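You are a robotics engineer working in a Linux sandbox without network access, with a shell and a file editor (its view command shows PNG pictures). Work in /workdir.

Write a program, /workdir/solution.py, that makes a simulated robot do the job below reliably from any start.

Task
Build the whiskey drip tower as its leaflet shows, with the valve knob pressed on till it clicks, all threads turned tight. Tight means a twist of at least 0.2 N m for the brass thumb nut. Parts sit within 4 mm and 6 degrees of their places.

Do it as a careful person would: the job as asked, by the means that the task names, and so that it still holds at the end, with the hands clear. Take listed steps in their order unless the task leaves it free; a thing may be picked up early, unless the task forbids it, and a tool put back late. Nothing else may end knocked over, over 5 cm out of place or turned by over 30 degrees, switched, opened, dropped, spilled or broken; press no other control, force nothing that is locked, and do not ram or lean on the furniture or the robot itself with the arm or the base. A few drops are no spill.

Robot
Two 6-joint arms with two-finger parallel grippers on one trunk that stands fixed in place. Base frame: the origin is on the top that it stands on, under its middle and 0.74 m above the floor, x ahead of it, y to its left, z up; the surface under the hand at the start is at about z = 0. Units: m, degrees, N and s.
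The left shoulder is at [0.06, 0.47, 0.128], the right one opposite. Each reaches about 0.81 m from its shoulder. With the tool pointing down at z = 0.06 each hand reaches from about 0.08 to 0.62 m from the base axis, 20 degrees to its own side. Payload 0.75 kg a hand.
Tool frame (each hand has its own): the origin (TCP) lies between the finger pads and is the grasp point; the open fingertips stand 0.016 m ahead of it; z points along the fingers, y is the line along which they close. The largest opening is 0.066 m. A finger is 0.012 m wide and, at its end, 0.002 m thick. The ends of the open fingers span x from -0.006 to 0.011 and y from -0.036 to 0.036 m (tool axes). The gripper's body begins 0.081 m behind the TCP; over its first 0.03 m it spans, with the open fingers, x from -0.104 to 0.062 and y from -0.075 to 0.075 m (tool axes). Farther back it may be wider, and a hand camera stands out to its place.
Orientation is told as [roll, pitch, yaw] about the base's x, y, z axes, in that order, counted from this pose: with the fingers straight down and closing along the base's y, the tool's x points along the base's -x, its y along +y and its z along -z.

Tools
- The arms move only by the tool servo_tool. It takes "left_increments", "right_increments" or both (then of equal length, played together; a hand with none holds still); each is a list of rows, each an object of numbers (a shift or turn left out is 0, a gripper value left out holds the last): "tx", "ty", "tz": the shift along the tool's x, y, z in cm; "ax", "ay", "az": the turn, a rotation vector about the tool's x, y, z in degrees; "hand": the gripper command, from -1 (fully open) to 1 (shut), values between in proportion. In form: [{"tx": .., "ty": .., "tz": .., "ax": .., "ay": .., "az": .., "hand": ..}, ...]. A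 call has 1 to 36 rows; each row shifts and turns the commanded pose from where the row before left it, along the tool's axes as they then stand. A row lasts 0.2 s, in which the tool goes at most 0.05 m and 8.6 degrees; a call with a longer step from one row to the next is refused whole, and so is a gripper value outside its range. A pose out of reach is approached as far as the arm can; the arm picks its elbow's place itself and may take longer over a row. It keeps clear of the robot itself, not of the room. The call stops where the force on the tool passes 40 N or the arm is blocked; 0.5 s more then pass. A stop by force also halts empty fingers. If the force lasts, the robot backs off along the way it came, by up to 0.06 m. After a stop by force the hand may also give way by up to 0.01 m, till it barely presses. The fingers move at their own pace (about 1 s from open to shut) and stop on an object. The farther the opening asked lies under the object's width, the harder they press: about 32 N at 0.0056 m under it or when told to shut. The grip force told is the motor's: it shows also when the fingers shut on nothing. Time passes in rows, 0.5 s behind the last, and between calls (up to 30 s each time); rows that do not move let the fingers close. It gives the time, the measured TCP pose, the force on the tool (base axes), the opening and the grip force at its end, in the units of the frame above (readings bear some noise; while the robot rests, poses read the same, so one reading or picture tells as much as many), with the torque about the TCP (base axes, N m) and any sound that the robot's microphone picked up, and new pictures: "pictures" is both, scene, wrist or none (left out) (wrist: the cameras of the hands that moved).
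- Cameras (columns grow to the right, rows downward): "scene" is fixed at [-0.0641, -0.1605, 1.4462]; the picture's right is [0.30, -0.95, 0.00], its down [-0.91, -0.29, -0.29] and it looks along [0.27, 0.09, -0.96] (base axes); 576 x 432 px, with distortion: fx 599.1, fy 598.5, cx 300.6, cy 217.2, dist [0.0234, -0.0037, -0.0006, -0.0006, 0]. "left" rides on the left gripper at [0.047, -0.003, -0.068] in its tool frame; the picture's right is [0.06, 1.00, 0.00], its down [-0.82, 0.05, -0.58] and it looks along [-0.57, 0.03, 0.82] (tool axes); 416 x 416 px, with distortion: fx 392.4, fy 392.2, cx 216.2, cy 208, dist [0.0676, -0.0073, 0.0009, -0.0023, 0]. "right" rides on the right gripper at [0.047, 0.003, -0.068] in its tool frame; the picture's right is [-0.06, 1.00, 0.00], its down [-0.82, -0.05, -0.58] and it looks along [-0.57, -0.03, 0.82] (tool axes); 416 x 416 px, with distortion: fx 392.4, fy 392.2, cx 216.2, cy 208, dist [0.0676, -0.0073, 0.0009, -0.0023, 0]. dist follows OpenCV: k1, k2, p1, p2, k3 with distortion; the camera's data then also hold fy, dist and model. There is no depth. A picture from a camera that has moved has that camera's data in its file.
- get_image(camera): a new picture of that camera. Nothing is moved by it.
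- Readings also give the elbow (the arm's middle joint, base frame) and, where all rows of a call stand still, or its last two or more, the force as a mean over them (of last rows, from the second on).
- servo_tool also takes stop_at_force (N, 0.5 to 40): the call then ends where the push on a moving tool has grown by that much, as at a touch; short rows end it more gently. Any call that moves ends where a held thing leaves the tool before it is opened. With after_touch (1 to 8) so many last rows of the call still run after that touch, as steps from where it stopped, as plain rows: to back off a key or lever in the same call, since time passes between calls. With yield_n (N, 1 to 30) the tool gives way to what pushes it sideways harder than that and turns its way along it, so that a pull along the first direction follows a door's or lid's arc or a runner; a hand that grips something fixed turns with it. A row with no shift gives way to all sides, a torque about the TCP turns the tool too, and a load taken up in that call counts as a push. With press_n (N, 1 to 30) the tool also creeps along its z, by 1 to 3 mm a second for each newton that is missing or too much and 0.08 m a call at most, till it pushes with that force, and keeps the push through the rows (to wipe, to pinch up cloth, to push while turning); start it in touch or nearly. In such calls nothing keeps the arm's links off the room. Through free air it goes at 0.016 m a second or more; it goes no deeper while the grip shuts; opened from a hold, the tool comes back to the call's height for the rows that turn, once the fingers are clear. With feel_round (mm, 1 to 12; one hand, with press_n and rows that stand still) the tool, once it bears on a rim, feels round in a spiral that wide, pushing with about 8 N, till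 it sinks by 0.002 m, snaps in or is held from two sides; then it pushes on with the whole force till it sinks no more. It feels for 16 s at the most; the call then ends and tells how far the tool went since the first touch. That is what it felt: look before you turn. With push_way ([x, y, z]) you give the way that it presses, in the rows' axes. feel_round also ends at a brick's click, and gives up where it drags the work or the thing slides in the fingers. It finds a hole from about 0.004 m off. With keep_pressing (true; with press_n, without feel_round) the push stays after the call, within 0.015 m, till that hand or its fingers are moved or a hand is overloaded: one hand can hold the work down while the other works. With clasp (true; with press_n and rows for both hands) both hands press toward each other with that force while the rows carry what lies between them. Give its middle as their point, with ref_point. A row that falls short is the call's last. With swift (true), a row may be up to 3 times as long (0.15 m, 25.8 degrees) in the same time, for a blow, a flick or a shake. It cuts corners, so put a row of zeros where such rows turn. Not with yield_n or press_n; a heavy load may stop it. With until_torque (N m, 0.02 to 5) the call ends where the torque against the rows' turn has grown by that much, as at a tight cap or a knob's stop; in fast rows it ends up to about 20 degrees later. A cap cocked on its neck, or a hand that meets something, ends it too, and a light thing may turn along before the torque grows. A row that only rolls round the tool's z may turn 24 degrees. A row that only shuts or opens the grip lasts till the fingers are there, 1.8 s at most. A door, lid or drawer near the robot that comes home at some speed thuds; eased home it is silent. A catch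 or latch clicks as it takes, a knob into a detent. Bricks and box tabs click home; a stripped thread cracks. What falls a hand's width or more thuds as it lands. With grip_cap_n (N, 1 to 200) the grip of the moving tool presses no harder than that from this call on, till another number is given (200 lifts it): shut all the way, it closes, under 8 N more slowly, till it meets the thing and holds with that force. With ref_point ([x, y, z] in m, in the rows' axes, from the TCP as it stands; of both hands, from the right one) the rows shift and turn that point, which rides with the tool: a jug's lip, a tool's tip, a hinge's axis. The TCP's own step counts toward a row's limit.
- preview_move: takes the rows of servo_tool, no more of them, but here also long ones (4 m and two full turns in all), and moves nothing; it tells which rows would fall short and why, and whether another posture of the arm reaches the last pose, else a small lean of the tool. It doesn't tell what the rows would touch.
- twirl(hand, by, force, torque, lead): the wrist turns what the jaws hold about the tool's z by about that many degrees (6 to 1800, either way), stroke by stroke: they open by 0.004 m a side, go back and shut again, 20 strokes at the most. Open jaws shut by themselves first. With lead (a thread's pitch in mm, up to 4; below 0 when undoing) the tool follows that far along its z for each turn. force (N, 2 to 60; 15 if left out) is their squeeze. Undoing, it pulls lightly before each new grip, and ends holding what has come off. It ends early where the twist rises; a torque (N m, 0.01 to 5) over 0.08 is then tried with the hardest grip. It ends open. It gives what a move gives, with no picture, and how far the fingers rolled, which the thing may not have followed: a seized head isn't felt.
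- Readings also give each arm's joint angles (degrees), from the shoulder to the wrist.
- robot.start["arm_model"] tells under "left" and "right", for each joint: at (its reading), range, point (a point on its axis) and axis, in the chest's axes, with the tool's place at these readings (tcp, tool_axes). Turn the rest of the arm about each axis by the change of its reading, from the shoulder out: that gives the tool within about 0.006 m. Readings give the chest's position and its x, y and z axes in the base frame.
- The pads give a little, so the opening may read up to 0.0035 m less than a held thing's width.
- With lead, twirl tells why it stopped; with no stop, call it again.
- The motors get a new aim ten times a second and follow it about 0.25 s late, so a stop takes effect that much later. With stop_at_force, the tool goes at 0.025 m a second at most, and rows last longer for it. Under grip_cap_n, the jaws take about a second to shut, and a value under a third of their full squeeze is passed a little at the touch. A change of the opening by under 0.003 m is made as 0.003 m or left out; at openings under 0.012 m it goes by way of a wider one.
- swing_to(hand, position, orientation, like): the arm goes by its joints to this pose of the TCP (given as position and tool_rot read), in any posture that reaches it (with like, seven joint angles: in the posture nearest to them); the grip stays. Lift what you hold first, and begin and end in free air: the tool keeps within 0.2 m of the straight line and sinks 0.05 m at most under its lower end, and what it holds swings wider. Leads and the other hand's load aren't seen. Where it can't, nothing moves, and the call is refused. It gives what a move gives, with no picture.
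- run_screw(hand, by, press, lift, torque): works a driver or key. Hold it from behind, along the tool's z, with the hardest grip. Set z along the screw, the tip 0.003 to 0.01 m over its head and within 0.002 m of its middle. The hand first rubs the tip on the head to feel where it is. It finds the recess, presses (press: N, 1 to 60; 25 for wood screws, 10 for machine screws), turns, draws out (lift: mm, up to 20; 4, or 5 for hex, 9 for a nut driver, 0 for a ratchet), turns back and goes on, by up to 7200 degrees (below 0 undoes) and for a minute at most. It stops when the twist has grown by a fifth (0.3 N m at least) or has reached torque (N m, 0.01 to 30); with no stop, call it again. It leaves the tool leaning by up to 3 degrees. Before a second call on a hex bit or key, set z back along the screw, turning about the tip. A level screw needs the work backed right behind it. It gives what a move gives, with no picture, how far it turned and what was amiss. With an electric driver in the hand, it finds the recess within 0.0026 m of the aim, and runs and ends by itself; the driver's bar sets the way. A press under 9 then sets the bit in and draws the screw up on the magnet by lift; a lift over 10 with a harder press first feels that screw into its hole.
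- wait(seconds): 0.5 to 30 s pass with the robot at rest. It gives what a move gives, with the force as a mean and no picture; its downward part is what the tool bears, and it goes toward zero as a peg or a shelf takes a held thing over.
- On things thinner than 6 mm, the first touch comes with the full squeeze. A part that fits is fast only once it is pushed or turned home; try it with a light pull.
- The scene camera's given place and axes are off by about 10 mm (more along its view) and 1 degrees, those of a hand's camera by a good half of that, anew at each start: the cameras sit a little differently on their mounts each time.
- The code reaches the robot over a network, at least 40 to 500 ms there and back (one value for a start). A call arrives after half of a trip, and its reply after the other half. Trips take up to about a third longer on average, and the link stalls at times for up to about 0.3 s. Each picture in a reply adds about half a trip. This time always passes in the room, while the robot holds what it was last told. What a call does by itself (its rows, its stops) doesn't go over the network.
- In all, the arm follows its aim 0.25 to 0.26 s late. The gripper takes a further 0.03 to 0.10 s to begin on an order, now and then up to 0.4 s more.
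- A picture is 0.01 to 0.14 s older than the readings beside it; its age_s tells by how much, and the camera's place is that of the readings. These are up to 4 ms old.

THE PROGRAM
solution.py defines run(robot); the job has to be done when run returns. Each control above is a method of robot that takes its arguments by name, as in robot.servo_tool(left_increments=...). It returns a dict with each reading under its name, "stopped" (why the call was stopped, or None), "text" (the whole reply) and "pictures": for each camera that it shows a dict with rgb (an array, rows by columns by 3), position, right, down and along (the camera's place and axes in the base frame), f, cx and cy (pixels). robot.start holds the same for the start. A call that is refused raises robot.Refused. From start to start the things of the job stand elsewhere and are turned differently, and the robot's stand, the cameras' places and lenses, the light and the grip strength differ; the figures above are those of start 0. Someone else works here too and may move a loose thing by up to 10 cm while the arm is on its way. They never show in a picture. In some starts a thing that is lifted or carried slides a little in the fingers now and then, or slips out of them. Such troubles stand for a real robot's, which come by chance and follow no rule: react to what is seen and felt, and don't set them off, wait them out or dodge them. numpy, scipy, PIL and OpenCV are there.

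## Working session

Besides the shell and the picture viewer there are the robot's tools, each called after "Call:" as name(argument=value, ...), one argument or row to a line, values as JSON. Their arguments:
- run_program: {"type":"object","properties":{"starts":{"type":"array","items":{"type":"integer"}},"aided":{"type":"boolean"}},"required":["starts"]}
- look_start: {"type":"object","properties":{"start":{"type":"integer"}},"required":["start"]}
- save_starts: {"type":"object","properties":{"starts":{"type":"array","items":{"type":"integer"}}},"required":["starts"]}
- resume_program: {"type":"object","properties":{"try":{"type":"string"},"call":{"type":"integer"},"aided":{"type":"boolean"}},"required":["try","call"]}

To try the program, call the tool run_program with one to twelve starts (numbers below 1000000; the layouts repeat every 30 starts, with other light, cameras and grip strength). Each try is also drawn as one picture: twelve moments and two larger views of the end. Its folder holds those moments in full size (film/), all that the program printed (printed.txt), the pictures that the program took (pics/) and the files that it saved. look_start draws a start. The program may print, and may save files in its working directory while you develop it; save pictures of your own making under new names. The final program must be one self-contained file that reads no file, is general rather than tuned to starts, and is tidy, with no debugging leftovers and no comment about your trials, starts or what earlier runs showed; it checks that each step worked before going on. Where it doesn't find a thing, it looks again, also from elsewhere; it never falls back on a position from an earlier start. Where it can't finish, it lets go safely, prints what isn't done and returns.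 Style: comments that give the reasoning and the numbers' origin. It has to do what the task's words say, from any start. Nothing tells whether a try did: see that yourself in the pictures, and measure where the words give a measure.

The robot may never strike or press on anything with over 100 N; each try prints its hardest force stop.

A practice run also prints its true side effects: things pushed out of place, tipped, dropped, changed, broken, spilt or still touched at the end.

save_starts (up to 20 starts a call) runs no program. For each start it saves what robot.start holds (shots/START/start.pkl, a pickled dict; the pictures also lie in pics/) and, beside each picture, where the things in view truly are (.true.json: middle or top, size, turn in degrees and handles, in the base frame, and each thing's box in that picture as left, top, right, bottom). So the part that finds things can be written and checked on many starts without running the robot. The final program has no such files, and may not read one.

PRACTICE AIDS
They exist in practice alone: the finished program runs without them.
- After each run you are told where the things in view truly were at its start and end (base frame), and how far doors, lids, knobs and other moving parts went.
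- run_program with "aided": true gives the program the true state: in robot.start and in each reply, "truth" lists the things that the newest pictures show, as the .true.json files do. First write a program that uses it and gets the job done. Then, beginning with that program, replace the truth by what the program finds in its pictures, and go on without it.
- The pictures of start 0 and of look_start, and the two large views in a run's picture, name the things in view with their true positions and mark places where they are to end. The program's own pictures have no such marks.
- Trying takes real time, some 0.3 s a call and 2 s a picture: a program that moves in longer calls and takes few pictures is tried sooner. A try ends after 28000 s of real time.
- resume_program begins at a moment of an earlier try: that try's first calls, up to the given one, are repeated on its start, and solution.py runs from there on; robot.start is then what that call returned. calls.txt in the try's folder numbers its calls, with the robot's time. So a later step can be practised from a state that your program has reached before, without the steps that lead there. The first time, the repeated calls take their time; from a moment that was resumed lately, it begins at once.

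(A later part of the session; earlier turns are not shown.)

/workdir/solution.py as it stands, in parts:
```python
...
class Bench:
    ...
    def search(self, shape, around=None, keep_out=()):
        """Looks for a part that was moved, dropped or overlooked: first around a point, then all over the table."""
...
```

Call:
run_program(
  starts=[2,3,4,5,8,10,11,12,14,16,18,19],
  aided=true,
)

```text
start 2: the program ran to its end; ended at 607 s after 299 calls; force stops 0; side effects: to filter is still touched; picture: runs/049_start2/film.png
truly, at the start (base frame, m): tower foot middle [0.369, -0.007, 0.125], turned -94.0 degrees; catch flask middle [0.294, -0.273, 0.042], turned -168.0 degrees; short copper spacer middle [0.275, 0.175, 0.052], turned -90.0 degrees; long black spacer middle [0.325, 0.2, 0.062], turned -90.0 degrees; short copper spacer middle [0.275, 0.225, 0.052], turned -90.0 degrees; long black spacer middle [0.325, 0.25, 0.062], turned -90.0 degrees; short copper spacer middle [0.275, 0.275, 0.052], turned -90.0 degrees; long black spacer middle [0.325, 0.3, 0.062], turned -90.0 degrees; walnut tower deck middle [0.458, 0.366, 0.024], turned -90.0 degrees; walnut tower deck middle [0.458, 0.214, 0.024], turned -90.0 degrees; clear spice jar middle [0.194, -0.01, 0.035], turned 159.0 degrees; stem filter middle [0.557, -0.354, 0.044], turned -114.0 degrees; spice basket middle [0.184, -0.099, 0.028], turned 10.0 degrees; drip spreader middle [0.221, -0.38, 0.013], turned -133.0 degrees; amber whiskey tank middle [0.198, -0.274, 0.041], turned 42.0 degrees; valve rod middle [0.49, -0.27, 0.057], turned -90.0 degrees
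truly, at the end (base frame, m): tower foot middle [0.369, -0.007, 0.125], turned -94.0 degrees; catch flask middle [0.294, -0.273, 0.042], turned -168.0 degrees; short copper spacer middle [0.275, 0.175, 0.052], turned -90.0 degrees; long black spacer middle [0.325, 0.2, 0.062], turned -90.0 degrees; short copper spacer middle [0.275, 0.225, 0.052], turned -90.0 degrees; long black spacer middle [0.325, 0.25, 0.062], turned -90.0 degrees; short copper spacer middle [0.275, 0.275, 0.052], turned -90.0 degrees; long black spacer middle [0.325, 0.3, 0.062], turned -90.0 degrees; walnut tower deck middle [0.458, 0.366, 0.024], turned -90.0 degrees; walnut tower deck middle [0.458, 0.214, 0.024], turned -90.0 degrees; clear spice jar middle [0.194, -0.01, 0.035], turned 159.0 degrees; stem filter middle [0.366, -0.006, 0.219], turned -43.0 degrees; spice basket middle [0.184, -0.099, 0.028], turned 10.0 degrees; drip spreader middle [0.221, -0.38, 0.013], turned -133.0 degrees; amber whiskey tank middle [0.197, -0.327, 0.031], turned 27.0 degrees; valve rod middle [0.49, -0.27, 0.057], turned -90.0 degrees

start 3: the program ran to its end; ended at 1013 s after 527 calls; force stops 0; side effects: none; picture: runs/049_start3/film.png
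truly, at the start (base frame, m): tower foot middle [0.375, 0.01, 0.125], turned -90.0 degrees; catch flask middle [0.092, -0.178, 0.034], turned 109.0 degrees; short copper spacer middle [0.275, 0.175, 0.052], turned -90.0 degrees; long black spacer middle [0.325, 0.2, 0.062], turned -90.0 degrees; short copper spacer middle [0.275, 0.225, 0.052], turned -90.0 degrees; long black spacer middle [0.325, 0.25, 0.062], turned -90.0 degrees; short copper spacer middle [0.275, 0.275, 0.052], turned -90.0 degrees; long black spacer middle [0.325, 0.3, 0.062], turned -90.0 degrees; walnut tower deck middle [0.458, 0.366, 0.024], turned -90.0 degrees; walnut tower deck middle [0.458, 0.214, 0.024], turned -90.0 degrees; clear spice jar middle [0.215, -0.029, 0.035], turned -83.0 degrees; stem filter middle [0.502, -0.043, 0.039], turned 116.0 degrees; spice basket middle [0.556, -0.341, 0.033], turned 72.0 degrees; drip spreader middle [0.39, -0.353, 0.016], turned -141.0 degrees; amber whiskey tank middle [0.402, -0.22, 0.052], turned -23.0 degrees; valve rod middle [0.49, -0.27, 0.057], turned -90.0 degrees
truly, at the end (base frame, m): tower foot middle [0.375, 0.01, 0.125], turned -90.0 degrees; catch flask middle [0.097, -0.127, 0.034], turned -45.0 degrees; short copper spacer middle [0.275, 0.175, 0.052], turned -90.0 degrees; long black spacer middle [0.325, 0.2, 0.062], turned -90.0 degrees; short copper spacer middle [0.275, 0.225, 0.052], turned -90.0 degrees; long black spacer middle [0.325, 0.249, 0.062], turned -89.0 degrees; short copper spacer middle [0.275, 0.275, 0.052], turned -90.0 degrees; long black spacer middle [0.339, 0.263, 0.016], turned 80.0 degrees; walnut tower deck middle [0.454, 0.378, 0.024], turned -91.0 degrees; walnut tower deck middle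 [0.458, 0.214, 0.024], turned -90.0 degrees; clear spice jar middle [0.215, -0.029, 0.035], turned -83.0 degrees; stem filter middle [0.502, -0.043, 0.039], turned 116.0 degrees; spice basket middle [0.522, -0.407, 0.036], turned -180.0 degrees; drip spreader middle [0.404, -0.381, 0.016], turned -125.0 degrees; amber whiskey tank middle [0.26, -0.187, 0.049], turned -158.0 degrees; valve rod middle [0.489, -0.271, 0.057], turned -90.0 degrees

start 4: the program ran to its end; ended at 1401 s after 577 calls; force stops 0; side effects: none; picture: runs/049_start4/film.png
truly, at the start (base frame, m): tower foot middle [0.349, 0.004, 0.125], turned -80.0 degrees; catch flask middle [0.305, -0.213, 0.042], turned -25.0 degrees; short copper spacer middle [0.248, 0.208, 0.052], turned -86.0 degrees; long black spacer middle [0.296, 0.236, 0.062], turned -86.0 degrees; short copper spacer middle [0.244, 0.257, 0.052], turned -86.0 degrees; long black spacer middle [0.292, 0.286, 0.062], turned -86.0 degrees; short copper spacer middle [0.241, 0.307, 0.052], turned -86.0 degrees; long black spacer middle [0.289, 0.336, 0.062], turned -86.0 degrees; walnut tower deck middle [0.416, 0.411, 0.024], turned -86.0 degrees; walnut tower deck middle [0.427, 0.259, 0.024], turned -86.0 degrees; clear spice jar middle [0.39, -0.17, 0.045], turned -90.0 degrees; stem filter middle [0.394, -0.331, 0.047], turned 135.0 degrees; spice basket middle [0.568, -0.295, 0.032], turned -145.0 degrees; drip spreader middle [0.152, -0.063, 0.008], turned 133.0 degrees; amber whiskey tank middle [0.079, -0.185, 0.041], turned -169.0 degrees; valve rod middle [0.49, -0.27, 0.057], turned -90.0 degrees
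truly, at the end (base frame, m): tower foot middle [0.349, 0.004, 0.125], turned -80.0 degrees; catch flask middle [0.284, -0.201, 0.042], turned -27.0 degrees; short copper spacer middle [0.106, 0.19, 0.044], turned 38.0 degrees; long black spacer middle [0.166, 0.048, 0.054], turned -45.0 degrees; short copper spacer middle [0.244, 0.257, 0.052], turned -86.0 degrees; long black spacer middle [0.292, 0.286, 0.062], turned -86.0 degrees; short copper spacer middle [0.241, 0.307, 0.052], turned -86.0 degrees; long black spacer middle [0.289, 0.336, 0.062], turned -86.0 degrees; walnut tower deck middle [0.416, 0.411, 0.024], turned -86.0 degrees; walnut tower deck middle [0.425, 0.247, 0.024], turned -87.0 degrees; clear spice jar middle [0.39, -0.17, 0.045], turned -90.0 degrees; stem filter middle [0.335, -0.338, 0.047], turned 154.0 degrees; spice basket middle [0.284, -0.391, 0.036], turned -104.0 degrees; drip spreader middle [0.152, -0.063, 0.008], turned 133.0 degrees; amber whiskey tank middle [0.069, -0.183, 0.041], turned -166.0 degrees; valve rod middle [0.49, -0.27, 0.057], turned -90.0 degrees

start 5: the program ran to its end; ended at 991 s after 479 calls; force stops 0; side effects: to jar is still touched; picture: runs/049_start5/film.png
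truly, at the start (base frame, m): tower foot middle [0.378, 0.007, 0.125], turned -106.0 degrees; catch flask middle [0.107, -0.187, 0.034], turned 20.0 degrees; short copper spacer middle [0.275, 0.175, 0.052], turned -90.0 degrees; long black spacer middle [0.325, 0.2, 0.062], turned -90.0 degrees; short copper spacer middle [0.275, 0.225, 0.052], turned -90.0 degrees; long black spacer middle [0.325, 0.25, 0.062], turned -90.0 degrees; short copper spacer middle [0.275, 0.275, 0.052], turned -90.0 degrees; long black spacer middle [0.325, 0.3, 0.062], turned -90.0 degrees; walnut tower deck middle [0.457, 0.366, 0.024], turned -90.0 degrees; walnut tower deck middle [0.457, 0.214, 0.024], turned -90.0 degrees; clear spice jar middle [0.226, 0.046, 0.035], turned 105.0 degrees; stem filter middle [0.449, -0.2, 0.047], turned -165.0 degrees; spice basket middle [0.442, -0.481, 0.028], turned -175.0 degrees; drip spreader middle [0.119, -0.049, 0.008], turned 119.0 degrees; amber whiskey tank middle [0.566, -0.35, 0.041], turned -170.0 degrees; valve rod middle [0.49, -0.27, 0.057], turned -90.0 degrees
truly, at the end (base frame, m):

start 8: the program ran to its end; ended at 1003 s after 461 calls; force stops 0; side effects: none; picture: runs/049_start8/film.png
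truly, at the start (base frame, m): tower foot middle [0.381, 0.018, 0.125], turned -77.0 degrees; catch flask middle [0.371, -0.329, 0.042], turned 47.0 degrees; short copper spacer middle [0.275, 0.175, 0.052], turned -90.0 degrees; long black spacer middle [0.325, 0.2, 0.062], turned -90.0 degrees; short copper spacer middle [0.275, 0.225, 0.052], turned -90.0 degrees; long black spacer middle [0.325, 0.25, 0.062], turned -90.0 degrees; short copper spacer middle [0.275, 0.275, 0.052], turned -90.0 degrees; long black spacer middle [0.325, 0.3, 0.062], turned -90.0 degrees; walnut tower deck middle [0.458, 0.366, 0.024], turned -90.0 degrees; walnut tower deck middle [0.458, 0.214, 0.024], turned -90.0 degrees; clear spice jar middle [0.39, -0.17, 0.045], turned -90.0 degrees; stem filter middle [0.095, -0.124, 0.039], turned 119.0 degrees; spice basket middle [0.253, -0.364, 0.036], turned 91.0 degrees; drip spreader middle [0.492, -0.398, 0.016], turned 144.0 degrees; amber whiskey tank middle [0.154, 0.061, 0.041], turned -67.0 degrees; valve rod middle [0.49, -0.27, 0.057], turned -90.0 degrees
truly, at the end (base frame, m): tower foot middle [0.381, 0.018, 0.125], turned -77.0 degrees; catch flask middle [0.371, -0.329, 0.042], turned 47.0 degrees; short copper spacer middle [0.287, 0.185, 0.052], turned -99.0 degrees; long black spacer middle [0.325, 0.2, 0.062], turned -90.0 degrees; short copper spacer middle [0.275, 0.225, 0.052], turned -90.0 degrees; long black spacer middle [0.325, 0.25, 0.062], turned -90.0 degrees; short copper spacer middle [0.275, 0.275, 0.052], turned -90.0 degrees; long black spacer middle [0.325, 0.3, 0.062], turned -90.0 degrees; walnut tower deck middle [0.456, 0.382, 0.024], turned -91.0 degrees; walnut tower deck middle [0.458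, 0.214, 0.024], turned -90.0 degrees; clear spice jar middle [0.39, -0.17, 0.045], turned -100.0 degrees; stem filter middle [0.094, -0.118, 0.039], turned 117.0 degrees; spice basket middle [0.182, -0.231, 0.028], turned -106.0 degrees; drip spreader middle [0.492, -0.398, 0.016], turned 144.0 degrees; amber whiskey tank middle [0.162, 0.19, 0.041], turned -144.0 degrees; valve rod middle [0.49, -0.27, 0.057], turned -90.0 degrees

start 10: the program ran to its end; ended at 1150 s after 559 calls; force stops 0; side effects: none; picture: runs/049_start10/film.png
truly, at the start (base frame, m): tower foot middle [0.381, 0.017, 0.125], turned -92.0 degrees; catch flask middle [0.311, -0.13, 0.042], turned -170.0 degrees; short copper spacer middle [0.275, 0.175, 0.052], turned -90.0 degrees; long black spacer middle [0.325, 0.2, 0.062], turned -90.0 degrees; short copper spacer middle [0.275, 0.225, 0.052], turned -90.0 degrees; long black spacer middle [0.325, 0.25, 0.062], turned -90.0 degrees; short copper spacer middle [0.275, 0.275, 0.052], turned -90.0 degrees; long black spacer middle [0.325, 0.3, 0.062], turned -90.0 degrees; walnut tower deck middle [0.458, 0.366, 0.024], turned -90.0 degrees; walnut tower deck middle [0.458, 0.214, 0.024], turned -90.0 degrees; clear spice jar middle [0.143, -0.053, 0.035], turned 163.0 degrees; stem filter middle [0.53, -0.387, 0.047], turned -3.0 degrees; spice basket middle [0.44, -0.352, 0.036], turned 179.0 degrees; drip spreader middle [0.217, -0.35, 0.012], turned -71.0 degrees; amber whiskey tank middle [0.119, -0.183, 0.041], turned 23.0 degrees; valve rod middle [0.49, -0.27, 0.057], turned -90.0 degrees
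truly, at the end (base frame, m): tower foot middle [0.381, 0.017, 0.125], turned -92.0 degrees; catch flask middle [0.237, -0.03, 0.034], turned -95.0 degrees; short copper spacer middle [0.275, 0.175, 0.052], turned -90.0 degrees; long black spacer middle [0.325, 0.2, 0.062], turned -90.0 degrees; short copper spacer middle [0.275, 0.225, 0.052], turned -90.0 degrees; long black spacer middle [0.325, 0.25, 0.062], turned -90.0 degrees; short copper spacer middle [0.275, 0.275, 0.052], turned -90.0 degrees; long black spacer middle [0.21, 0.53, 0.008], turned -54.0 degrees; walnut tower deck middle [0.461, 0.366, 0.024], turned -90.0 degrees; walnut tower deck middle [0.458, 0.214, 0.024], turned -90.0 degrees; clear spice jar middle [0.156, 0.069, 0.035], turned 163.0 degrees; stem filter middle [0.53, -0.387, 0.047], turned -3.0 degrees; spice basket middle [0.43, -0.347, 0.036], turned 180.0 degrees; drip spreader middle [0.208, -0.357, 0.008], turned -58.0 degrees; amber whiskey tank middle [0.276, -0.21, 0.049], turned -125.0 degrees; valve rod middle [0.49, -0.27, 0.057], turned -90.0 degrees

start 11: the program ran to its end; ended at 960 s after 407 calls; force stops 0; side effects: to nut1 is still touched; picture: runs/049_start11/film.png
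truly, at the start (base frame, m): tower foot middle [0.392, 0.02, 0.125], turned 13.0 degrees; catch flask middle [0.173, 0.089, 0.034], turned 167.0 degrees; short copper spacer middle [0.275, 0.175, 0.052], turned -90.0 degrees; long black spacer middle [0.325, 0.2, 0.062], turned -90.0 degrees; short copper spacer middle [0.275, 0.225, 0.052], turned -90.0 degrees; long black spacer middle [0.325, 0.25, 0.062], turned -90.0 degrees; short copper spacer middle [0.275, 0.275, 0.052], turned -90.0 degrees; long black spacer middle [0.325, 0.3, 0.062], turned -90.0 degrees; walnut tower deck middle [0.458, 0.366, 0.024], turned -90.0 degrees; walnut tower deck middle [0.458, 0.214, 0.024], turned -90.0 degrees; clear spice jar middle [0.326, -0.143, 0.043], turned 17.0 degrees; stem filter middle [0.499, -0.404, 0.047], turned 6.0 degrees; spice basket middle [0.168, -0.239, 0.028], turned 12.0 degrees; drip spreader middle [0.17, -0.366, 0.008], turned 59.0 degrees; amber whiskey tank middle [0.183, -0.119, 0.041], turned 88.0 degrees; valve rod middle [0.49, -0.27, 0.057], turned -90.0 degrees
truly, at the end (base frame, m): tower foot middle [0.392, 0.02, 0.125], turned 13.0 degrees; catch flask middle [0.173, 0.089, 0.034], turned 167.0 degrees; short copper spacer middle [0.275, 0.175, 0.052], turned -90.0 degrees; short copper spacer middle [0.275, 0.225, 0.052], turned -90.0 degrees; short copper spacer middle [0.275, 0.275, 0.052], turned -90.0 degrees; long black spacer middle [0.1, 0.231, 0.008], turned 150.0 degrees; walnut tower deck middle [0.458, 0.366, 0.024], turned -90.0 degrees; walnut tower deck middle [0.458, 0.214, 0.024], turned -90.0 degrees; clear spice jar middle [0.326, -0.143, 0.043], turned 17.0 degrees; stem filter middle [0.14, -0.111,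 0.039], turned 67.0 degrees; spice basket middle [0.168, -0.239, 0.028], turned 12.0 degrees; drip spreader middle [0.17, -0.366, 0.008], turned 59.0 degrees; amber whiskey tank middle [0.391, -0.27, 0.051], turned 135.0 degrees; valve rod middle [0.49, -0.27, 0.057], turned -90.0 degrees; tank lid middle [0.356, -0.336, 0.018], turned 137.0 degrees; brass thumb nut middle [0.379, 0.068, 0.279], turned 86.0 degrees

start 12: the program ran to its end; ended at 1084 s after 552 calls; force stops 0; side effects: none; picture: runs/049_start12/film.png
truly, at the start (base frame, m): tower foot middle [0.413, 0.002, 0.125], turned 100.0 degrees; catch flask middle [0.662, -0.233, 0.034], turned -101.0 degrees; short copper spacer middle [0.258, 0.175, 0.052], turned -93.0 degrees; long black spacer middle [0.309, 0.197, 0.062], turned -93.0 degrees; short copper spacer middle [0.261, 0.225, 0.052], turned -93.0 degrees; long black spacer middle [0.315, 0.297, 0.062], turned -93.0 degrees; walnut tower deck middle [0.45, 0.356, 0.024], turned -93.0 degrees; walnut tower deck middle [0.443, 0.204, 0.024], turned -93.0 degrees; clear spice jar middle [0.446, -0.181, 0.043], turned 81.0 degrees; stem filter middle [0.108, -0.03, 0.039], turned 135.0 degrees; spice basket middle [0.333, -0.489, 0.028], turned 19.0 degrees; drip spreader middle [0.161, -0.286, 0.008], turned 24.0 degrees; amber whiskey tank middle [0.248, 0.01, 0.041], turned -134.0 degrees; valve rod middle [0.49, -0.27, 0.057], turned -90.0 degrees; tank lid middle [0.313, -0.343, 0.018], turned -88.0 degrees; brass thumb nut middle [0.324, 0.148, 0.016], turned 128.0 degrees
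truly, at the end (base frame, m): tower foot middle [0.413, 0.002, 0.125], turned 100.0 degrees; short copper spacer middle [0.258, 0.175, 0.052], turned -93.0 degrees; long black spacer middle [0.275, 0.164, 0.016], turned -174.0 degrees; short copper spacer middle [0.261, 0.225, 0.052], turned -93.0 degrees; long black spacer middle [0.312, 0.247, 0.062], turned -93.0 degrees; long black spacer middle [0.315, 0.297, 0.062], turned -93.0 degrees; walnut tower deck middle [0.45, 0.356, 0.024], turned -93.0 degrees; walnut tower deck middle [0.442, 0.205, 0.024], turned -93.0 degrees; clear spice jar middle [0.14, -0.074, 0.035], turned 117.0 degrees; stem filter middle [0.089, -0.187, 0.015], turned -58.0 degrees; spice basket middle [0.26, -0.137, 0.036], turned -108.0 degrees; amber whiskey tank middle [0.248, 0.01, 0.041], turned -134.0 degrees; valve rod middle [0.676, -0.436, 0.006], turned -56.0 degrees; tank lid middle [0.313, -0.343, 0.018], turned -88.0 degrees; brass thumb nut middle [0.184, 0.09, 0.013], turned 88.0 degrees; brass thumb nut middle [0.036, 0.049, 0.013], turned 77.0 degrees

start 14: the program ran to its end; ended at 1026 s after 519 calls; force stops 0; side effects: to filter is still touched; picture: runs/049_start14/film.png
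truly, at the start (base frame, m): tower foot middle [0.385, 0.014, 0.125], turned -22.0 degrees; catch flask middle [0.272, -0.146, 0.042], turned 178.0 degrees; short copper spacer middle [0.275, 0.175, 0.052], turned -90.0 degrees; long black spacer middle [0.325, 0.2, 0.062], turned -90.0 degrees; long black spacer middle [0.325, 0.25, 0.062], turned -90.0 degrees; short copper spacer middle [0.275, 0.275, 0.052], turned -90.0 degrees; long black spacer middle [0.325, 0.3, 0.062], turned -90.0 degrees; walnut tower deck middle [0.458, 0.366, 0.024], turned -90.0 degrees; walnut tower deck middle [0.458, 0.214, 0.024], turned -90.0 degrees; clear spice jar middle [0.415, -0.474, 0.035], turned -90.0 degrees; stem filter middle [0.121, -0.255, 0.039], turned -168.0 degrees; spice basket middle [0.392, -0.332, 0.036], turned -12.0 degrees; drip spreader middle [0.531, -0.432, 0.014], turned 38.0 degrees; amber whiskey tank middle [0.147, -0.02, 0.041], turned -38.0 degrees; valve rod middle [0.49, -0.27, 0.057], turned -90.0 degrees; tank lid middle [0.585, -0.294, 0.01], turned -1.0 degrees
truly, at the end (base frame, m): tower foot middle [0.385, 0.014, 0.125], turned -22.0 degrees; catch flask middle [0.294, -0.156, 0.042], turned 178.0 degrees; short copper spacer middle [0.275, 0.175, 0.052], turned -90.0 degrees; long black spacer middle [0.325, 0.2, 0.062], turned -90.0 degrees; short copper spacer middle [0.275, 0.225, 0.052], turned -90.0 degrees; long black spacer middle [0.325, 0.25, 0.062], turned -90.0 degrees; short copper spacer middle [0.275, 0.275, 0.052], turned -90.0 degrees; long black spacer middle [0.356, 0.318, 0.016], turned 52.0 degrees; walnut tower deck middle [0.458, 0.366, 0.024], turned -90.0 degrees; walnut tower deck middle [0.458, 0.214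, 0.024], turned -90.0 degrees; clear spice jar middle [0.415, -0.474, 0.035], turned -90.0 degrees; stem filter middle [0.384, 0.006, 0.212], turned 35.0 degrees; spice basket middle [0.315, -0.372, 0.036], turned 48.0 degrees; drip spreader middle [0.523, -0.398, 0.016], turned 40.0 degrees; amber whiskey tank middle [0.115, -0.131, 0.041], turned -49.0 degrees; valve rod middle [0.463, -0.289, 0.014], turned 66.0 degrees

start 16: the program ran to its end; ended at 613 s after 249 calls; force stops 0; side effects: to jar is still touched; picture: runs/049_start16/film.png
truly, at the start (base frame, m): tower foot middle [0.395, -0.007, 0.125], turned -96.0 degrees; catch flask middle [0.258, -0.225, 0.042], turned -50.0 degrees; short copper spacer middle [0.275, 0.175, 0.052], turned -90.0 degrees; long black spacer middle [0.325, 0.2, 0.062], turned -90.0 degrees; short copper spacer middle [0.275, 0.225, 0.052], turned -90.0 degrees; short copper spacer middle [0.275, 0.275, 0.052], turned -90.0 degrees; walnut tower deck middle [0.458, 0.366, 0.024], turned -90.0 degrees; walnut tower deck middle [0.458, 0.214, 0.024], turned -90.0 degrees; clear spice jar middle [0.151, -0.075, 0.035], turned -15.0 degrees; stem filter middle [0.48, -0.38, 0.047], turned -116.0 degrees; spice basket middle [0.37, -0.497, 0.028], turned -79.0 degrees; drip spreader middle [0.225, -0.456, 0.008], turned 167.0 degrees; amber whiskey tank middle [0.45, -0.2, 0.049], turned 176.0 degrees; valve rod middle [0.49, -0.27, 0.057], turned -90.0 degrees; tank lid middle [0.304, -0.315, 0.018], turned -155.0 degrees; brass thumb nut middle [0.224, 0.087, 0.008], turned 103.0 degrees
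truly, at the end (base frame, m): tower foot middle [0.395, -0.007, 0.125], turned -96.0 degrees; catch flask middle [0.258, -0.225, 0.042], turned -50.0 degrees; short copper spacer middle [0.275, 0.175, 0.052], turned -90.0 degrees; long black spacer middle [0.325, 0.2, 0.062], turned -90.0 degrees; short copper spacer middle [0.275, 0.225, 0.052], turned -90.0 degrees; long black spacer middle [0.325, 0.25, 0.062], turned -90.0 degrees; short copper spacer middle [0.275, 0.275, 0.052], turned -90.0 degrees; walnut tower deck middle [0.458, 0.366, 0.024], turned -90.0 degrees; walnut tower deck middle [0.458, 0.214, 0.024], turned -90.0 degrees; clear spice jar middle [0.386, -0.01, 0.178], turned 21.0 degrees; stem filter middle [0.48, -0.381, 0.047], turned -116.0 degrees; spice basket middle [0.37, -0.497, 0.028], turned -79.0 degrees; drip spreader middle [0.225, -0.456, 0.008], turned 167.0 degrees; amber whiskey tank middle [0.45, -0.2, 0.049], turned 176.0 degrees; valve rod middle [0.098, -0.196, 0.006], turned 90.0 degrees; tank lid middle [0.304, -0.315, 0.018], turned -155.0 degrees

start 18: the program ran to its end; ended at 1295 s after 567 calls; force stops 1, the hardest at 47 N; side effects: to jar is still touched; picture: runs/049_start18/film.png
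truly, at the start (base frame, m): tower foot middle [0.387, 0.015, 0.125], turned -86.0 degrees; catch flask middle [0.183, -0.052, 0.034], turned 173.0 degrees; short copper spacer middle [0.265, 0.227, 0.052], turned -91.0 degrees; long black spacer middle [0.315, 0.251, 0.062], turned -91.0 degrees; short copper spacer middle [0.266, 0.277, 0.052], turned -91.0 degrees; long black spacer middle [0.317, 0.301, 0.062], turned -91.0 degrees; short copper spacer middle [0.267, 0.327, 0.052], turned -91.0 degrees; walnut tower deck middle [0.452, 0.414, 0.024], turned -91.0 degrees; walnut tower deck middle [0.448, 0.262, 0.024], turned -91.0 degrees; clear spice jar middle [0.447, -0.19, 0.043], turned 114.0 degrees; stem filter middle [0.564, -0.389, 0.043], turned 103.0 degrees; spice basket middle [0.246, -0.331, 0.036], turned 20.0 degrees; drip spreader middle [0.481, -0.375, 0.016], turned -165.0 degrees; amber whiskey tank middle [0.226, -0.474, 0.041], turned -143.0 degrees; valve rod middle [0.49, -0.27, 0.057], turned -90.0 degrees; tank lid middle [0.251, -0.229, 0.018], turned -60.0 degrees
truly, at the end (base frame, m): tower foot middle [0.387, 0.015, 0.125], turned -86.0 degrees; catch flask middle [0.183, -0.052, 0.034], turned 173.0 degrees; short copper spacer middle [0.297, 0.282, 0.016], turned -1.0 degrees; long black spacer middle [0.316, 0.251, 0.062], turned -91.0 degrees; short copper spacer middle [0.266, 0.277, 0.052], turned -91.0 degrees; long black spacer middle [0.317, 0.301, 0.062], turned -91.0 degrees; short copper spacer middle [0.267, 0.328, 0.052], turned -92.0 degrees; long black spacer middle [0.318, 0.351, 0.062], turned -91.0 degrees; walnut tower deck middle [0.452, 0.414, 0.024], turned -91.0 degrees; walnut tower deck middle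 [0.448, 0.262, 0.024], turned -91.0 degrees; clear spice jar middle [0.381, 0.016, 0.173], turned 127.0 degrees; stem filter middle [0.156, -0.291, 0.015], turned -92.0 degrees; spice basket middle [0.046, 0.146, 0.028], turned -50.0 degrees; drip spreader middle [0.481, -0.375, 0.016], turned -165.0 degrees; amber whiskey tank middle [0.136, -0.171, 0.041], turned -106.0 degrees; valve rod middle [0.336, -0.391, 0.014], turned -150.0 degrees

start 19: the program ran to its end; ended at 984 s after 440 calls; force stops 0; side effects: to knob is still touched; picture: runs/049_start19/film.png
truly, at the start (base frame, m): tower foot middle [0.358, 0.013, 0.125], turned -100.0 degrees; catch flask middle [0.158, -0.165, 0.034], turned -126.0 degrees; short copper spacer middle [0.275, 0.175, 0.052], turned -90.0 degrees; long black spacer middle [0.325, 0.25, 0.062], turned -90.0 degrees; long black spacer middle [0.325, 0.3, 0.062], turned -90.0 degrees; walnut tower deck middle [0.458, 0.366, 0.024], turned -90.0 degrees; walnut tower deck middle [0.458, 0.214, 0.024], turned -90.0 degrees; clear spice jar middle [0.329, -0.211, 0.043], turned -92.0 degrees; stem filter middle [0.165, -0.032, 0.039], turned 49.0 degrees; spice basket middle [0.228, -0.268, 0.034], turned -6.0 degrees; amber whiskey tank middle [0.604, -0.348, 0.041], turned -108.0 degrees; valve rod middle [0.49, -0.27, 0.057], turned -90.0 degrees; tank lid middle [0.403, -0.413, 0.018], turned -37.0 degrees; brass thumb nut middle [0.561, 0.317, 0.008], turned 65.0 degrees; brass thumb nut middle [0.163, 0.127, 0.008], turned -33.0 degrees; brass thumb nut middle [0.077, 0.299, 0.008], turned 47.0 degrees
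truly, at the end (base frame, m): tower foot middle [0.358, 0.013, 0.125], turned -100.0 degrees; catch flask middle [0.097, 0.191, 0.034], turned -68.0 degrees; short copper spacer middle [0.116, 0.053, 0.008], turned 90.0 degrees; long black spacer middle [0.325, 0.2, 0.062], turned -90.0 degrees; short copper spacer middle [0.275, 0.225, 0.052], turned -90.0 degrees; long black spacer middle [0.325, 0.25, 0.062], turned -90.0 degrees; short copper spacer middle [0.275, 0.275, 0.052], turned -90.0 degrees; long black spacer middle [0.325, 0.3, 0.062], turned -90.0 degrees; walnut tower deck middle [0.458, 0.366, 0.024], turned -90.0 degrees; walnut tower deck middle [0.458, 0.214, 0.024], turned -90.0 degrees; clear spice jar middle [0.329, -0.211, 0.043], turned -92.0 degrees; stem filter middle [0.165, -0.037, 0.039], turned 50.0 degrees; spice basket middle [0.228, -0.268, 0.034], turned -6.0 degrees; drip spreader middle [0.294, -0.39, 0.016], turned -29.0 degrees; valve rod middle [0.494, -0.371, 0.014], turned 30.0 degrees; tank lid middle [0.403, -0.413, 0.018], turned -37.0 degrees
```

```bash
cd /workdir; cp runs/046_start114/solution.py solution.py; cat > ds.py <<'E'
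import glob,re,sys
for d in sorted(glob.glob('runs/%s_*'%sys.argv[1])):
    L=open(d+'/log.txt').read();o=[]
    for blk in L.split('\nSTEP ')[1:]:
        k=blk.split()[0];name=blk.split(' t=')[0].split()[-1];m=re.search(r'true fit (\S+) tilt (\d+)',blk);ev=''
        for l in blk.split('\n'):
            if l.startswith('  plan'): ev+=' R%s'%l.split(',')[-1].strip(' )') if 'RELAY' in l else ' F%s'%l.split('cost ')[1].strip()
            elif l.startswith(('  GOOD','  MOVED','  NOPICK','  TROUBLE','  after')): ev+=' '+l.strip()[:60].replace('TROUBLE','!')
            elif 'Error' in l: ev+=' '+l[:80]
        if not m or int(m[2])>6 or ev: o.append('%s:%s t%s%s'%(k,name,m[2] if m else '?',ev))
    print(d[9:],' | '.join(o))
E
python3 ds.py 049
```

```text
start10 10:flask t55 F0.8 GOOD | 11:jar t34 F2.4 GOOD | 12:tank t90 F0.1 GOOD | 2:knob t? ! the right arm cannot go on | 4:spreader t8 F0.7 ! the right arm was stopped: stopped in row 4 (right h | 9:spacer t89 R90 MOVED False R90 MOVED False R90 MOVED False R90 MOVED False
start11 2:knob t? NOPICK | 12:tank t82 F0.3 GOOD | 6:filter t18 F0.4 GOOD | 9:spacer t90 R90 MOVED False R90 MOVED False R90 MOVED False R90 | 1:nut t47 F0.2 GOOD ! the load cannot be put down
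start12 6:filter t104 F2.0 ! the right arm was stopped: stopped in row 4 (right h | 1:nut t? | 9:spacer t90 ! no grasp suits the long black spacer | 7:basket t76 F0.9 GOOD | 5:rod t91 F19.7 MOVED True | 0:nut t175 R90 MOVED False R90 after relay True {'name': 'brass thumb nut', 'centre': [0.18 | 11:jar t35 F1.0 GOOD
start14 5:rod t91 F13.0 MOVED True | 12:tank t35 F0.1 GOOD | 7:basket t90 F1.8 GOOD | 9:spacer t90 F3.8 MOVED False F3.9 MOVED False F4.1 MOVED False F4.0 MOVED False | 6:filter t105 F4.0 GOOD ! the load cannot be put down
start16 5:rod t88 F3.7 GOOD | 11:jar t34 F2.0 GOOD ! the load cannot be put down
start18 7:basket t90 F2.7 GOOD | 5:rod t88 F13.8 GOOD | 12:tank t35 F0.2 GOOD | 8:spacer t90 ! no grasp suits the short copper spacer | 6:filter t105 R90 F0.4 ! the right arm was stopped: stopped in row 8 (right h | 11:jar t35 F2.0 GOOD ! the load cannot be put down
start19 8:spacer t88 R90 ! no free way for the right arm | 10:flask t91 F2.2 GOOD | 5:rod t90 F4.2 GOOD | 2:knob t89 F0.3 GOOD ! the load cannot be put down
start2 2:knob t? NOPICK | 12:tank t90 F0.1 ! the right arm was stopped: stopped in row 1 (right h | 6:filter t104 R90 F3.4 GOOD ! the load cannot be put down
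start3 10:flask t90 F1.3 GOOD | 9:spacer t90 ! no grasp suits the long black spacer | 12:tank t90 F2.0 GOOD | 7:basket t90 F2.0 GOOD
start4 1:nut t? ! the left arm was stopped: stopped in row 4 (left han | 2:knob t90 F0.5 MOVED False F0.6 MOVED False F0.6 MOVED False F0.5 MOVED False | 7:basket t87 R90 F1.9 GOOD | 9:spacer t90 F3.6 GOOD | 8:spacer t22 F0.6 GOOD
start5 9:spacer t90 R0 F17.1 GOOD | 3:lid t? ! the right arm cannot follow a straight way | 10:flask t91 ! no grasp suits the catch flask | 1:nut t? NOPICK | 11:jar t35 F3.2 GOOD ! the load cannot be put down
start8 0:nut t? | 7:basket t90 F2.5 GOOD | 1:nut t? ! the grasp chosen does not suit the brass thumb nut a | 12:tank t90 F0.4 GOOD
```

```bash
cd /workdir && blk(){ awk -v k=$2 '/^STEP/{on=($2==k)} on' runs/049_start$1/log.txt | grep -v 'arrive\|^== keep' | tr -s ' ' | tr '\n' '~' | sed 's/~ \[/ #[/g' | tr '~' '\n' | cut -c1-150; }; for a in "11 2" "2 2" "5 1" "8 1" "4 2" "12 5" "14 5" "12 0"; do echo "--- $a"; blk $a | tail -n +2 | head -16; done; grep -h '!! ' runs/049_*/log.txt | grep -v 'left the tool\|heard' | cut -c1-150
```

```text
--- 11 2
 refit [ 0.16 -0.33 0.42] z 8.6 tilt 2.9 score 0.78 0.78 #[1]
 refit [ 0.14 -1.38 1.23] z 9.8 tilt 3.4 score 0.47 0.06 #[2]
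 NOPICK
--- 2 2
 refit [-5.38 6.32 8.78] z 9.8 tilt 89.1 score 0.81 0.81 #[1]
 refit [-1.08 0.29 1.48] z 11.2 tilt 88.3 score 0.86 0.85 #[2]
 NOPICK
--- 5 1
 refit [ 5.15 -4.2 -0.21] z 0.2 tilt 14.3 score 0.85 0.85 #[18]
 refit [-3.2 0.37 0.18] z 0.4 tilt 1.7 score 0.81 0.74 #[19]
 NOPICK
--- 8 1
 refit [-3.51 0.68 0.56] z 8.1 tilt 13.4 score 0.84 0.85 #[20]
 TROUBLE the grasp chosen does not suit the brass thumb nut as it lies
--- 4 2
 refit [ 0.19 0.2 -1. ] z 0.6 tilt 2.5 score 0.75 0.75 #[12]
 refit [-0.56 0.4 0.49] z 1.1 tilt 2.5 score 0.75 0.74 #[13]
 go_on [ 0.08 -0.01 -0.3 ] F [0.1 0.5 3.6]
 gripped 20.8 33.0 [-0.08 0.01 0.2 ]
 found black valve knob [ 179.81 -324.61 17.81] tilt 178 score 0.66
 DROP black valve knob [ 206.49 -363.32 9.56] ([np.float64(0.1796), np.float64(-0.3244), np.float64(0.0093)], 178, None)
 true fit 0.79 tilt 90 [-0.37 0.58 1.87] #[14]
 plan knob right lean 44 w 22.0 cost 0.5 
 refit [ 11.97 -10.04 1.21] z 12.4 tilt 91.7 score 0.68 0.67 #[15]
 refit [-12.41 10.52 -1.42] z 11.0 tilt 93.5 score 0.69 0.57 #[16]
 MOVED False
 plan knob right lean 50 w 22.0 cost 0.6 
 refit [11.63 -9.92 0.68] z 11.7 tilt 90.9 score 0.69 0.68 #[17]
 refit [-11.75 9.82 -0.49] z 11.2 tilt 92.8 score 0.70 0.57 #[18]
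 MOVED False
 plan knob right lean 50 w 22.0 cost 0.6 
--- 12 5
 refit [-1.93 -1.43 -0.37] z 9.8 tilt 2.5 score 0.76 0.75 #[25]
 refit [1.4 1.24 1.86] z 11.6 tilt 1.3 score 0.72 0.70 #[26]
 go_on [-0.08 0.77 0.16] F [-2.9 -1.3 0.6]
 gripped 10.9 33.0 [0.88 0.09 0.85]
 DROP valve rod [ 494. -260.43 57.12] ([0.676, -0.436, 0.006], 90, [-0.002, 0.014])
 true fit 0.52 tilt 91 [-2.22 6.28 -0.8 ] #[27]
 plan rod right lean -80 w 12.0 cost 19.7 
 refit [0.75 0.08 0.84] z 7.0 tilt 92.5 score 0.46 0.47 #[28]
 refit [-0.86 0.16 0.92] z 7.9 tilt 92.3 score 0.44 0.35 #[29]
 MOVED True
--- 14 5
 refit [-1.85 -0.3 0.37] z 10.5 tilt 2.3 score 0.69 0.69 #[1]
 refit [-2.02 0.23 1.11] z 11.5 tilt 1.6 score 0.69 0.64 #[2]
 go_on [ 0.59 -0.21 0.06] F [-2.4 -2.7 0. ]
 gripped 10.9 31.0 [-0.04 0.71 0.45]
 DROP valve rod [ 494.31 -269.21 57.01] ([0.447, -0.325, 0.014], 90, [0.006, 0.022])
 true fit 0.56 tilt 91 [ 4.89 0.1 -0.59] #[3]
 plan rod right lean -80 w 12.0 cost 13.0 
 refit [ 0.9 2.05 -3.55] z 10.4 tilt 87.7 score 0.71 0.72 #[4]
 refit [ 0.55 0.25 -0.77] z 9.7 tilt 87.7 score 0.60 0.36 #[5]
 MOVED True
--- 12 0
 refit [-0.8 0.51 0.28] z 7.8 tilt 0.7 score 0.83 0.82 #[30]
 refit [-0.1 1.13 0.18] z 8.0 tilt 1.6 score 0.78 0.68 #[31]
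 go_on [0.12 0.44 0.2 ] F [ 3.3 -0.4 4.9]
 gripped 24.7 33.0 [-0.87 -1.15 -0.1 ]
 DROP brass thumb nut [320.32 156.43 15.47] ([0.346, 0.155, 0.016], 180, [0.008, 0.023])
 true fit 0.46 tilt 175 [-0.39 1.34 -2.16] #[32]
 plan nut left lean -44 w 25.6 cost 10.0 ('RELAY', array([172.5, 110. , 12.8]), 90)
 refit [ 1.82 -4.34 -7.46] z 13.8 tilt 91.0 score 0.54 0.53 #[33]
 refit [-5.57 10.16 9. ] z 22.8 tilt 179.2 score 0.79 0.72 #[34]
 MOVED False
 plan nut left lean 38 w 25.6 cost 6.7 ('RELAY', array([172.5, 110. , 12.8]), 90)
 refit [-0.09 0.2 0. ] z 22.8 tilt 179.0 score 0.72 0.72 #[35]
 refit [ 0.3 -0.19 -0.33] z 22.5 tilt 179.2 score 0.76 0.74 #[36]
 go_on [ 0.2 0.88 -0.36] F [ 5.4 -4.2 -2. ]
 gripped 24.5 33.5 [-0.48 -1.18 0.4 ]
 in hand [ 0.33 -0.86 -0.97] [-0.06 -0.08 -0.04] score 0.76 0.76 0 #[37]
      !! t=295 stopped in row 4 (right hand): the force on the tool changed by as much as was asked; the commanded pose now lies on the row's line, as
      !! t=1149 stopped in row 8 (right hand): the force on the tool passed its limit at 47 N (the readings are from after the stop); the commanded po
```

```bash
cd /workdir; ls; wc -l src/*; cat mk.sh; cat job.py
```

```text
__pycache__
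at.sh
ba1.py
cache
cal1.pkl
cal9.pkl
chk.py
ck.py
cols.pkl
cs.sh
dbg.sh
dev.py
ds.py
e1.py
e10.py
e11.py
e12.py
e13.py
e14.py
e15.py
e16.py
e17.py
e18.py
e2.py
e3.py
e4.py
e5.py
e6.py
e7.py
e8.py
e9.py
ed.py
f1.pkl
f2.pkl
f3.pkl
f4.pkl
fake.py
fake2.py
fit1.py
fit2.py
flt.py
geo.py
j2.py
j3.py
job.py
job2.py
job_drop.py
kin.py
last.sh
lg.sh
lib0.py
lib1.py
log.txt
mk.sh
nt.sh
off.py
p1.py
p2.py
p3.py
pics
pv.py
runs
sec.py
shots
show.py
sm.sh
solution.py
src
src_bak1
src_bak2
src_bak3
src_bak4
src_bak5
src_bak6
src_bak7
st.sh
start0
t1.py
t10.py
t11.py
t12.py
t13.py
t14.py
t15.py
t16.py
t17.py
t18.py
t19.py
t2.py
t20.py
t21.py
t22.py
t23.py
t3.py
t30.py
t31.py
t32.py
t33.py
t34.py
t35.py
t36.py
t37.py
t4.py
t40.py
t41.py
t42.py
t43.py
t44.py
t45.py
t46.py
t47.py
t48.py
t49.py
t5.py
t50.py
t51.py
t52.py
t53.pkl
t53.py
t54.py
t55.py
t56.py
t6.py
t7.py
t8.py
t9.py
tab.py
v
   120 src/a_base.py
   302 src/b_arm.py
   117 src/c_view.py
   100 src/d_cal.py
   233 src/f_room.py
   133 src/g_shape.py
    41 src/h_parts.py
   113 src/i_fit.py
   250 src/j_find.py
   240 src/k_survey.py
   256 src/m_plan.py
   371 src/n_act.py
   145 src/o_turn.py
   262 src/p_job.py
  2683 total
#!/bin/bash
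cd /workdir; cat src/[a-y]_*.py dev.py "$@" > solution.py; python3 -m py_compile solution.py
def run1(robot):
    if robot.start['t']: b,x=restore(robot)
    else:
        b=Builder(robot);b.survey();vsave('views.pkl');VIEWS.clear();keep(b,'done')
    try: b.build()
    except Trouble as e: say('GIVE UP',e)
    b.stand_back()
    say('LEFT',[STEPS.index(s) for s in STEPS if not b.is_done(s)])
```

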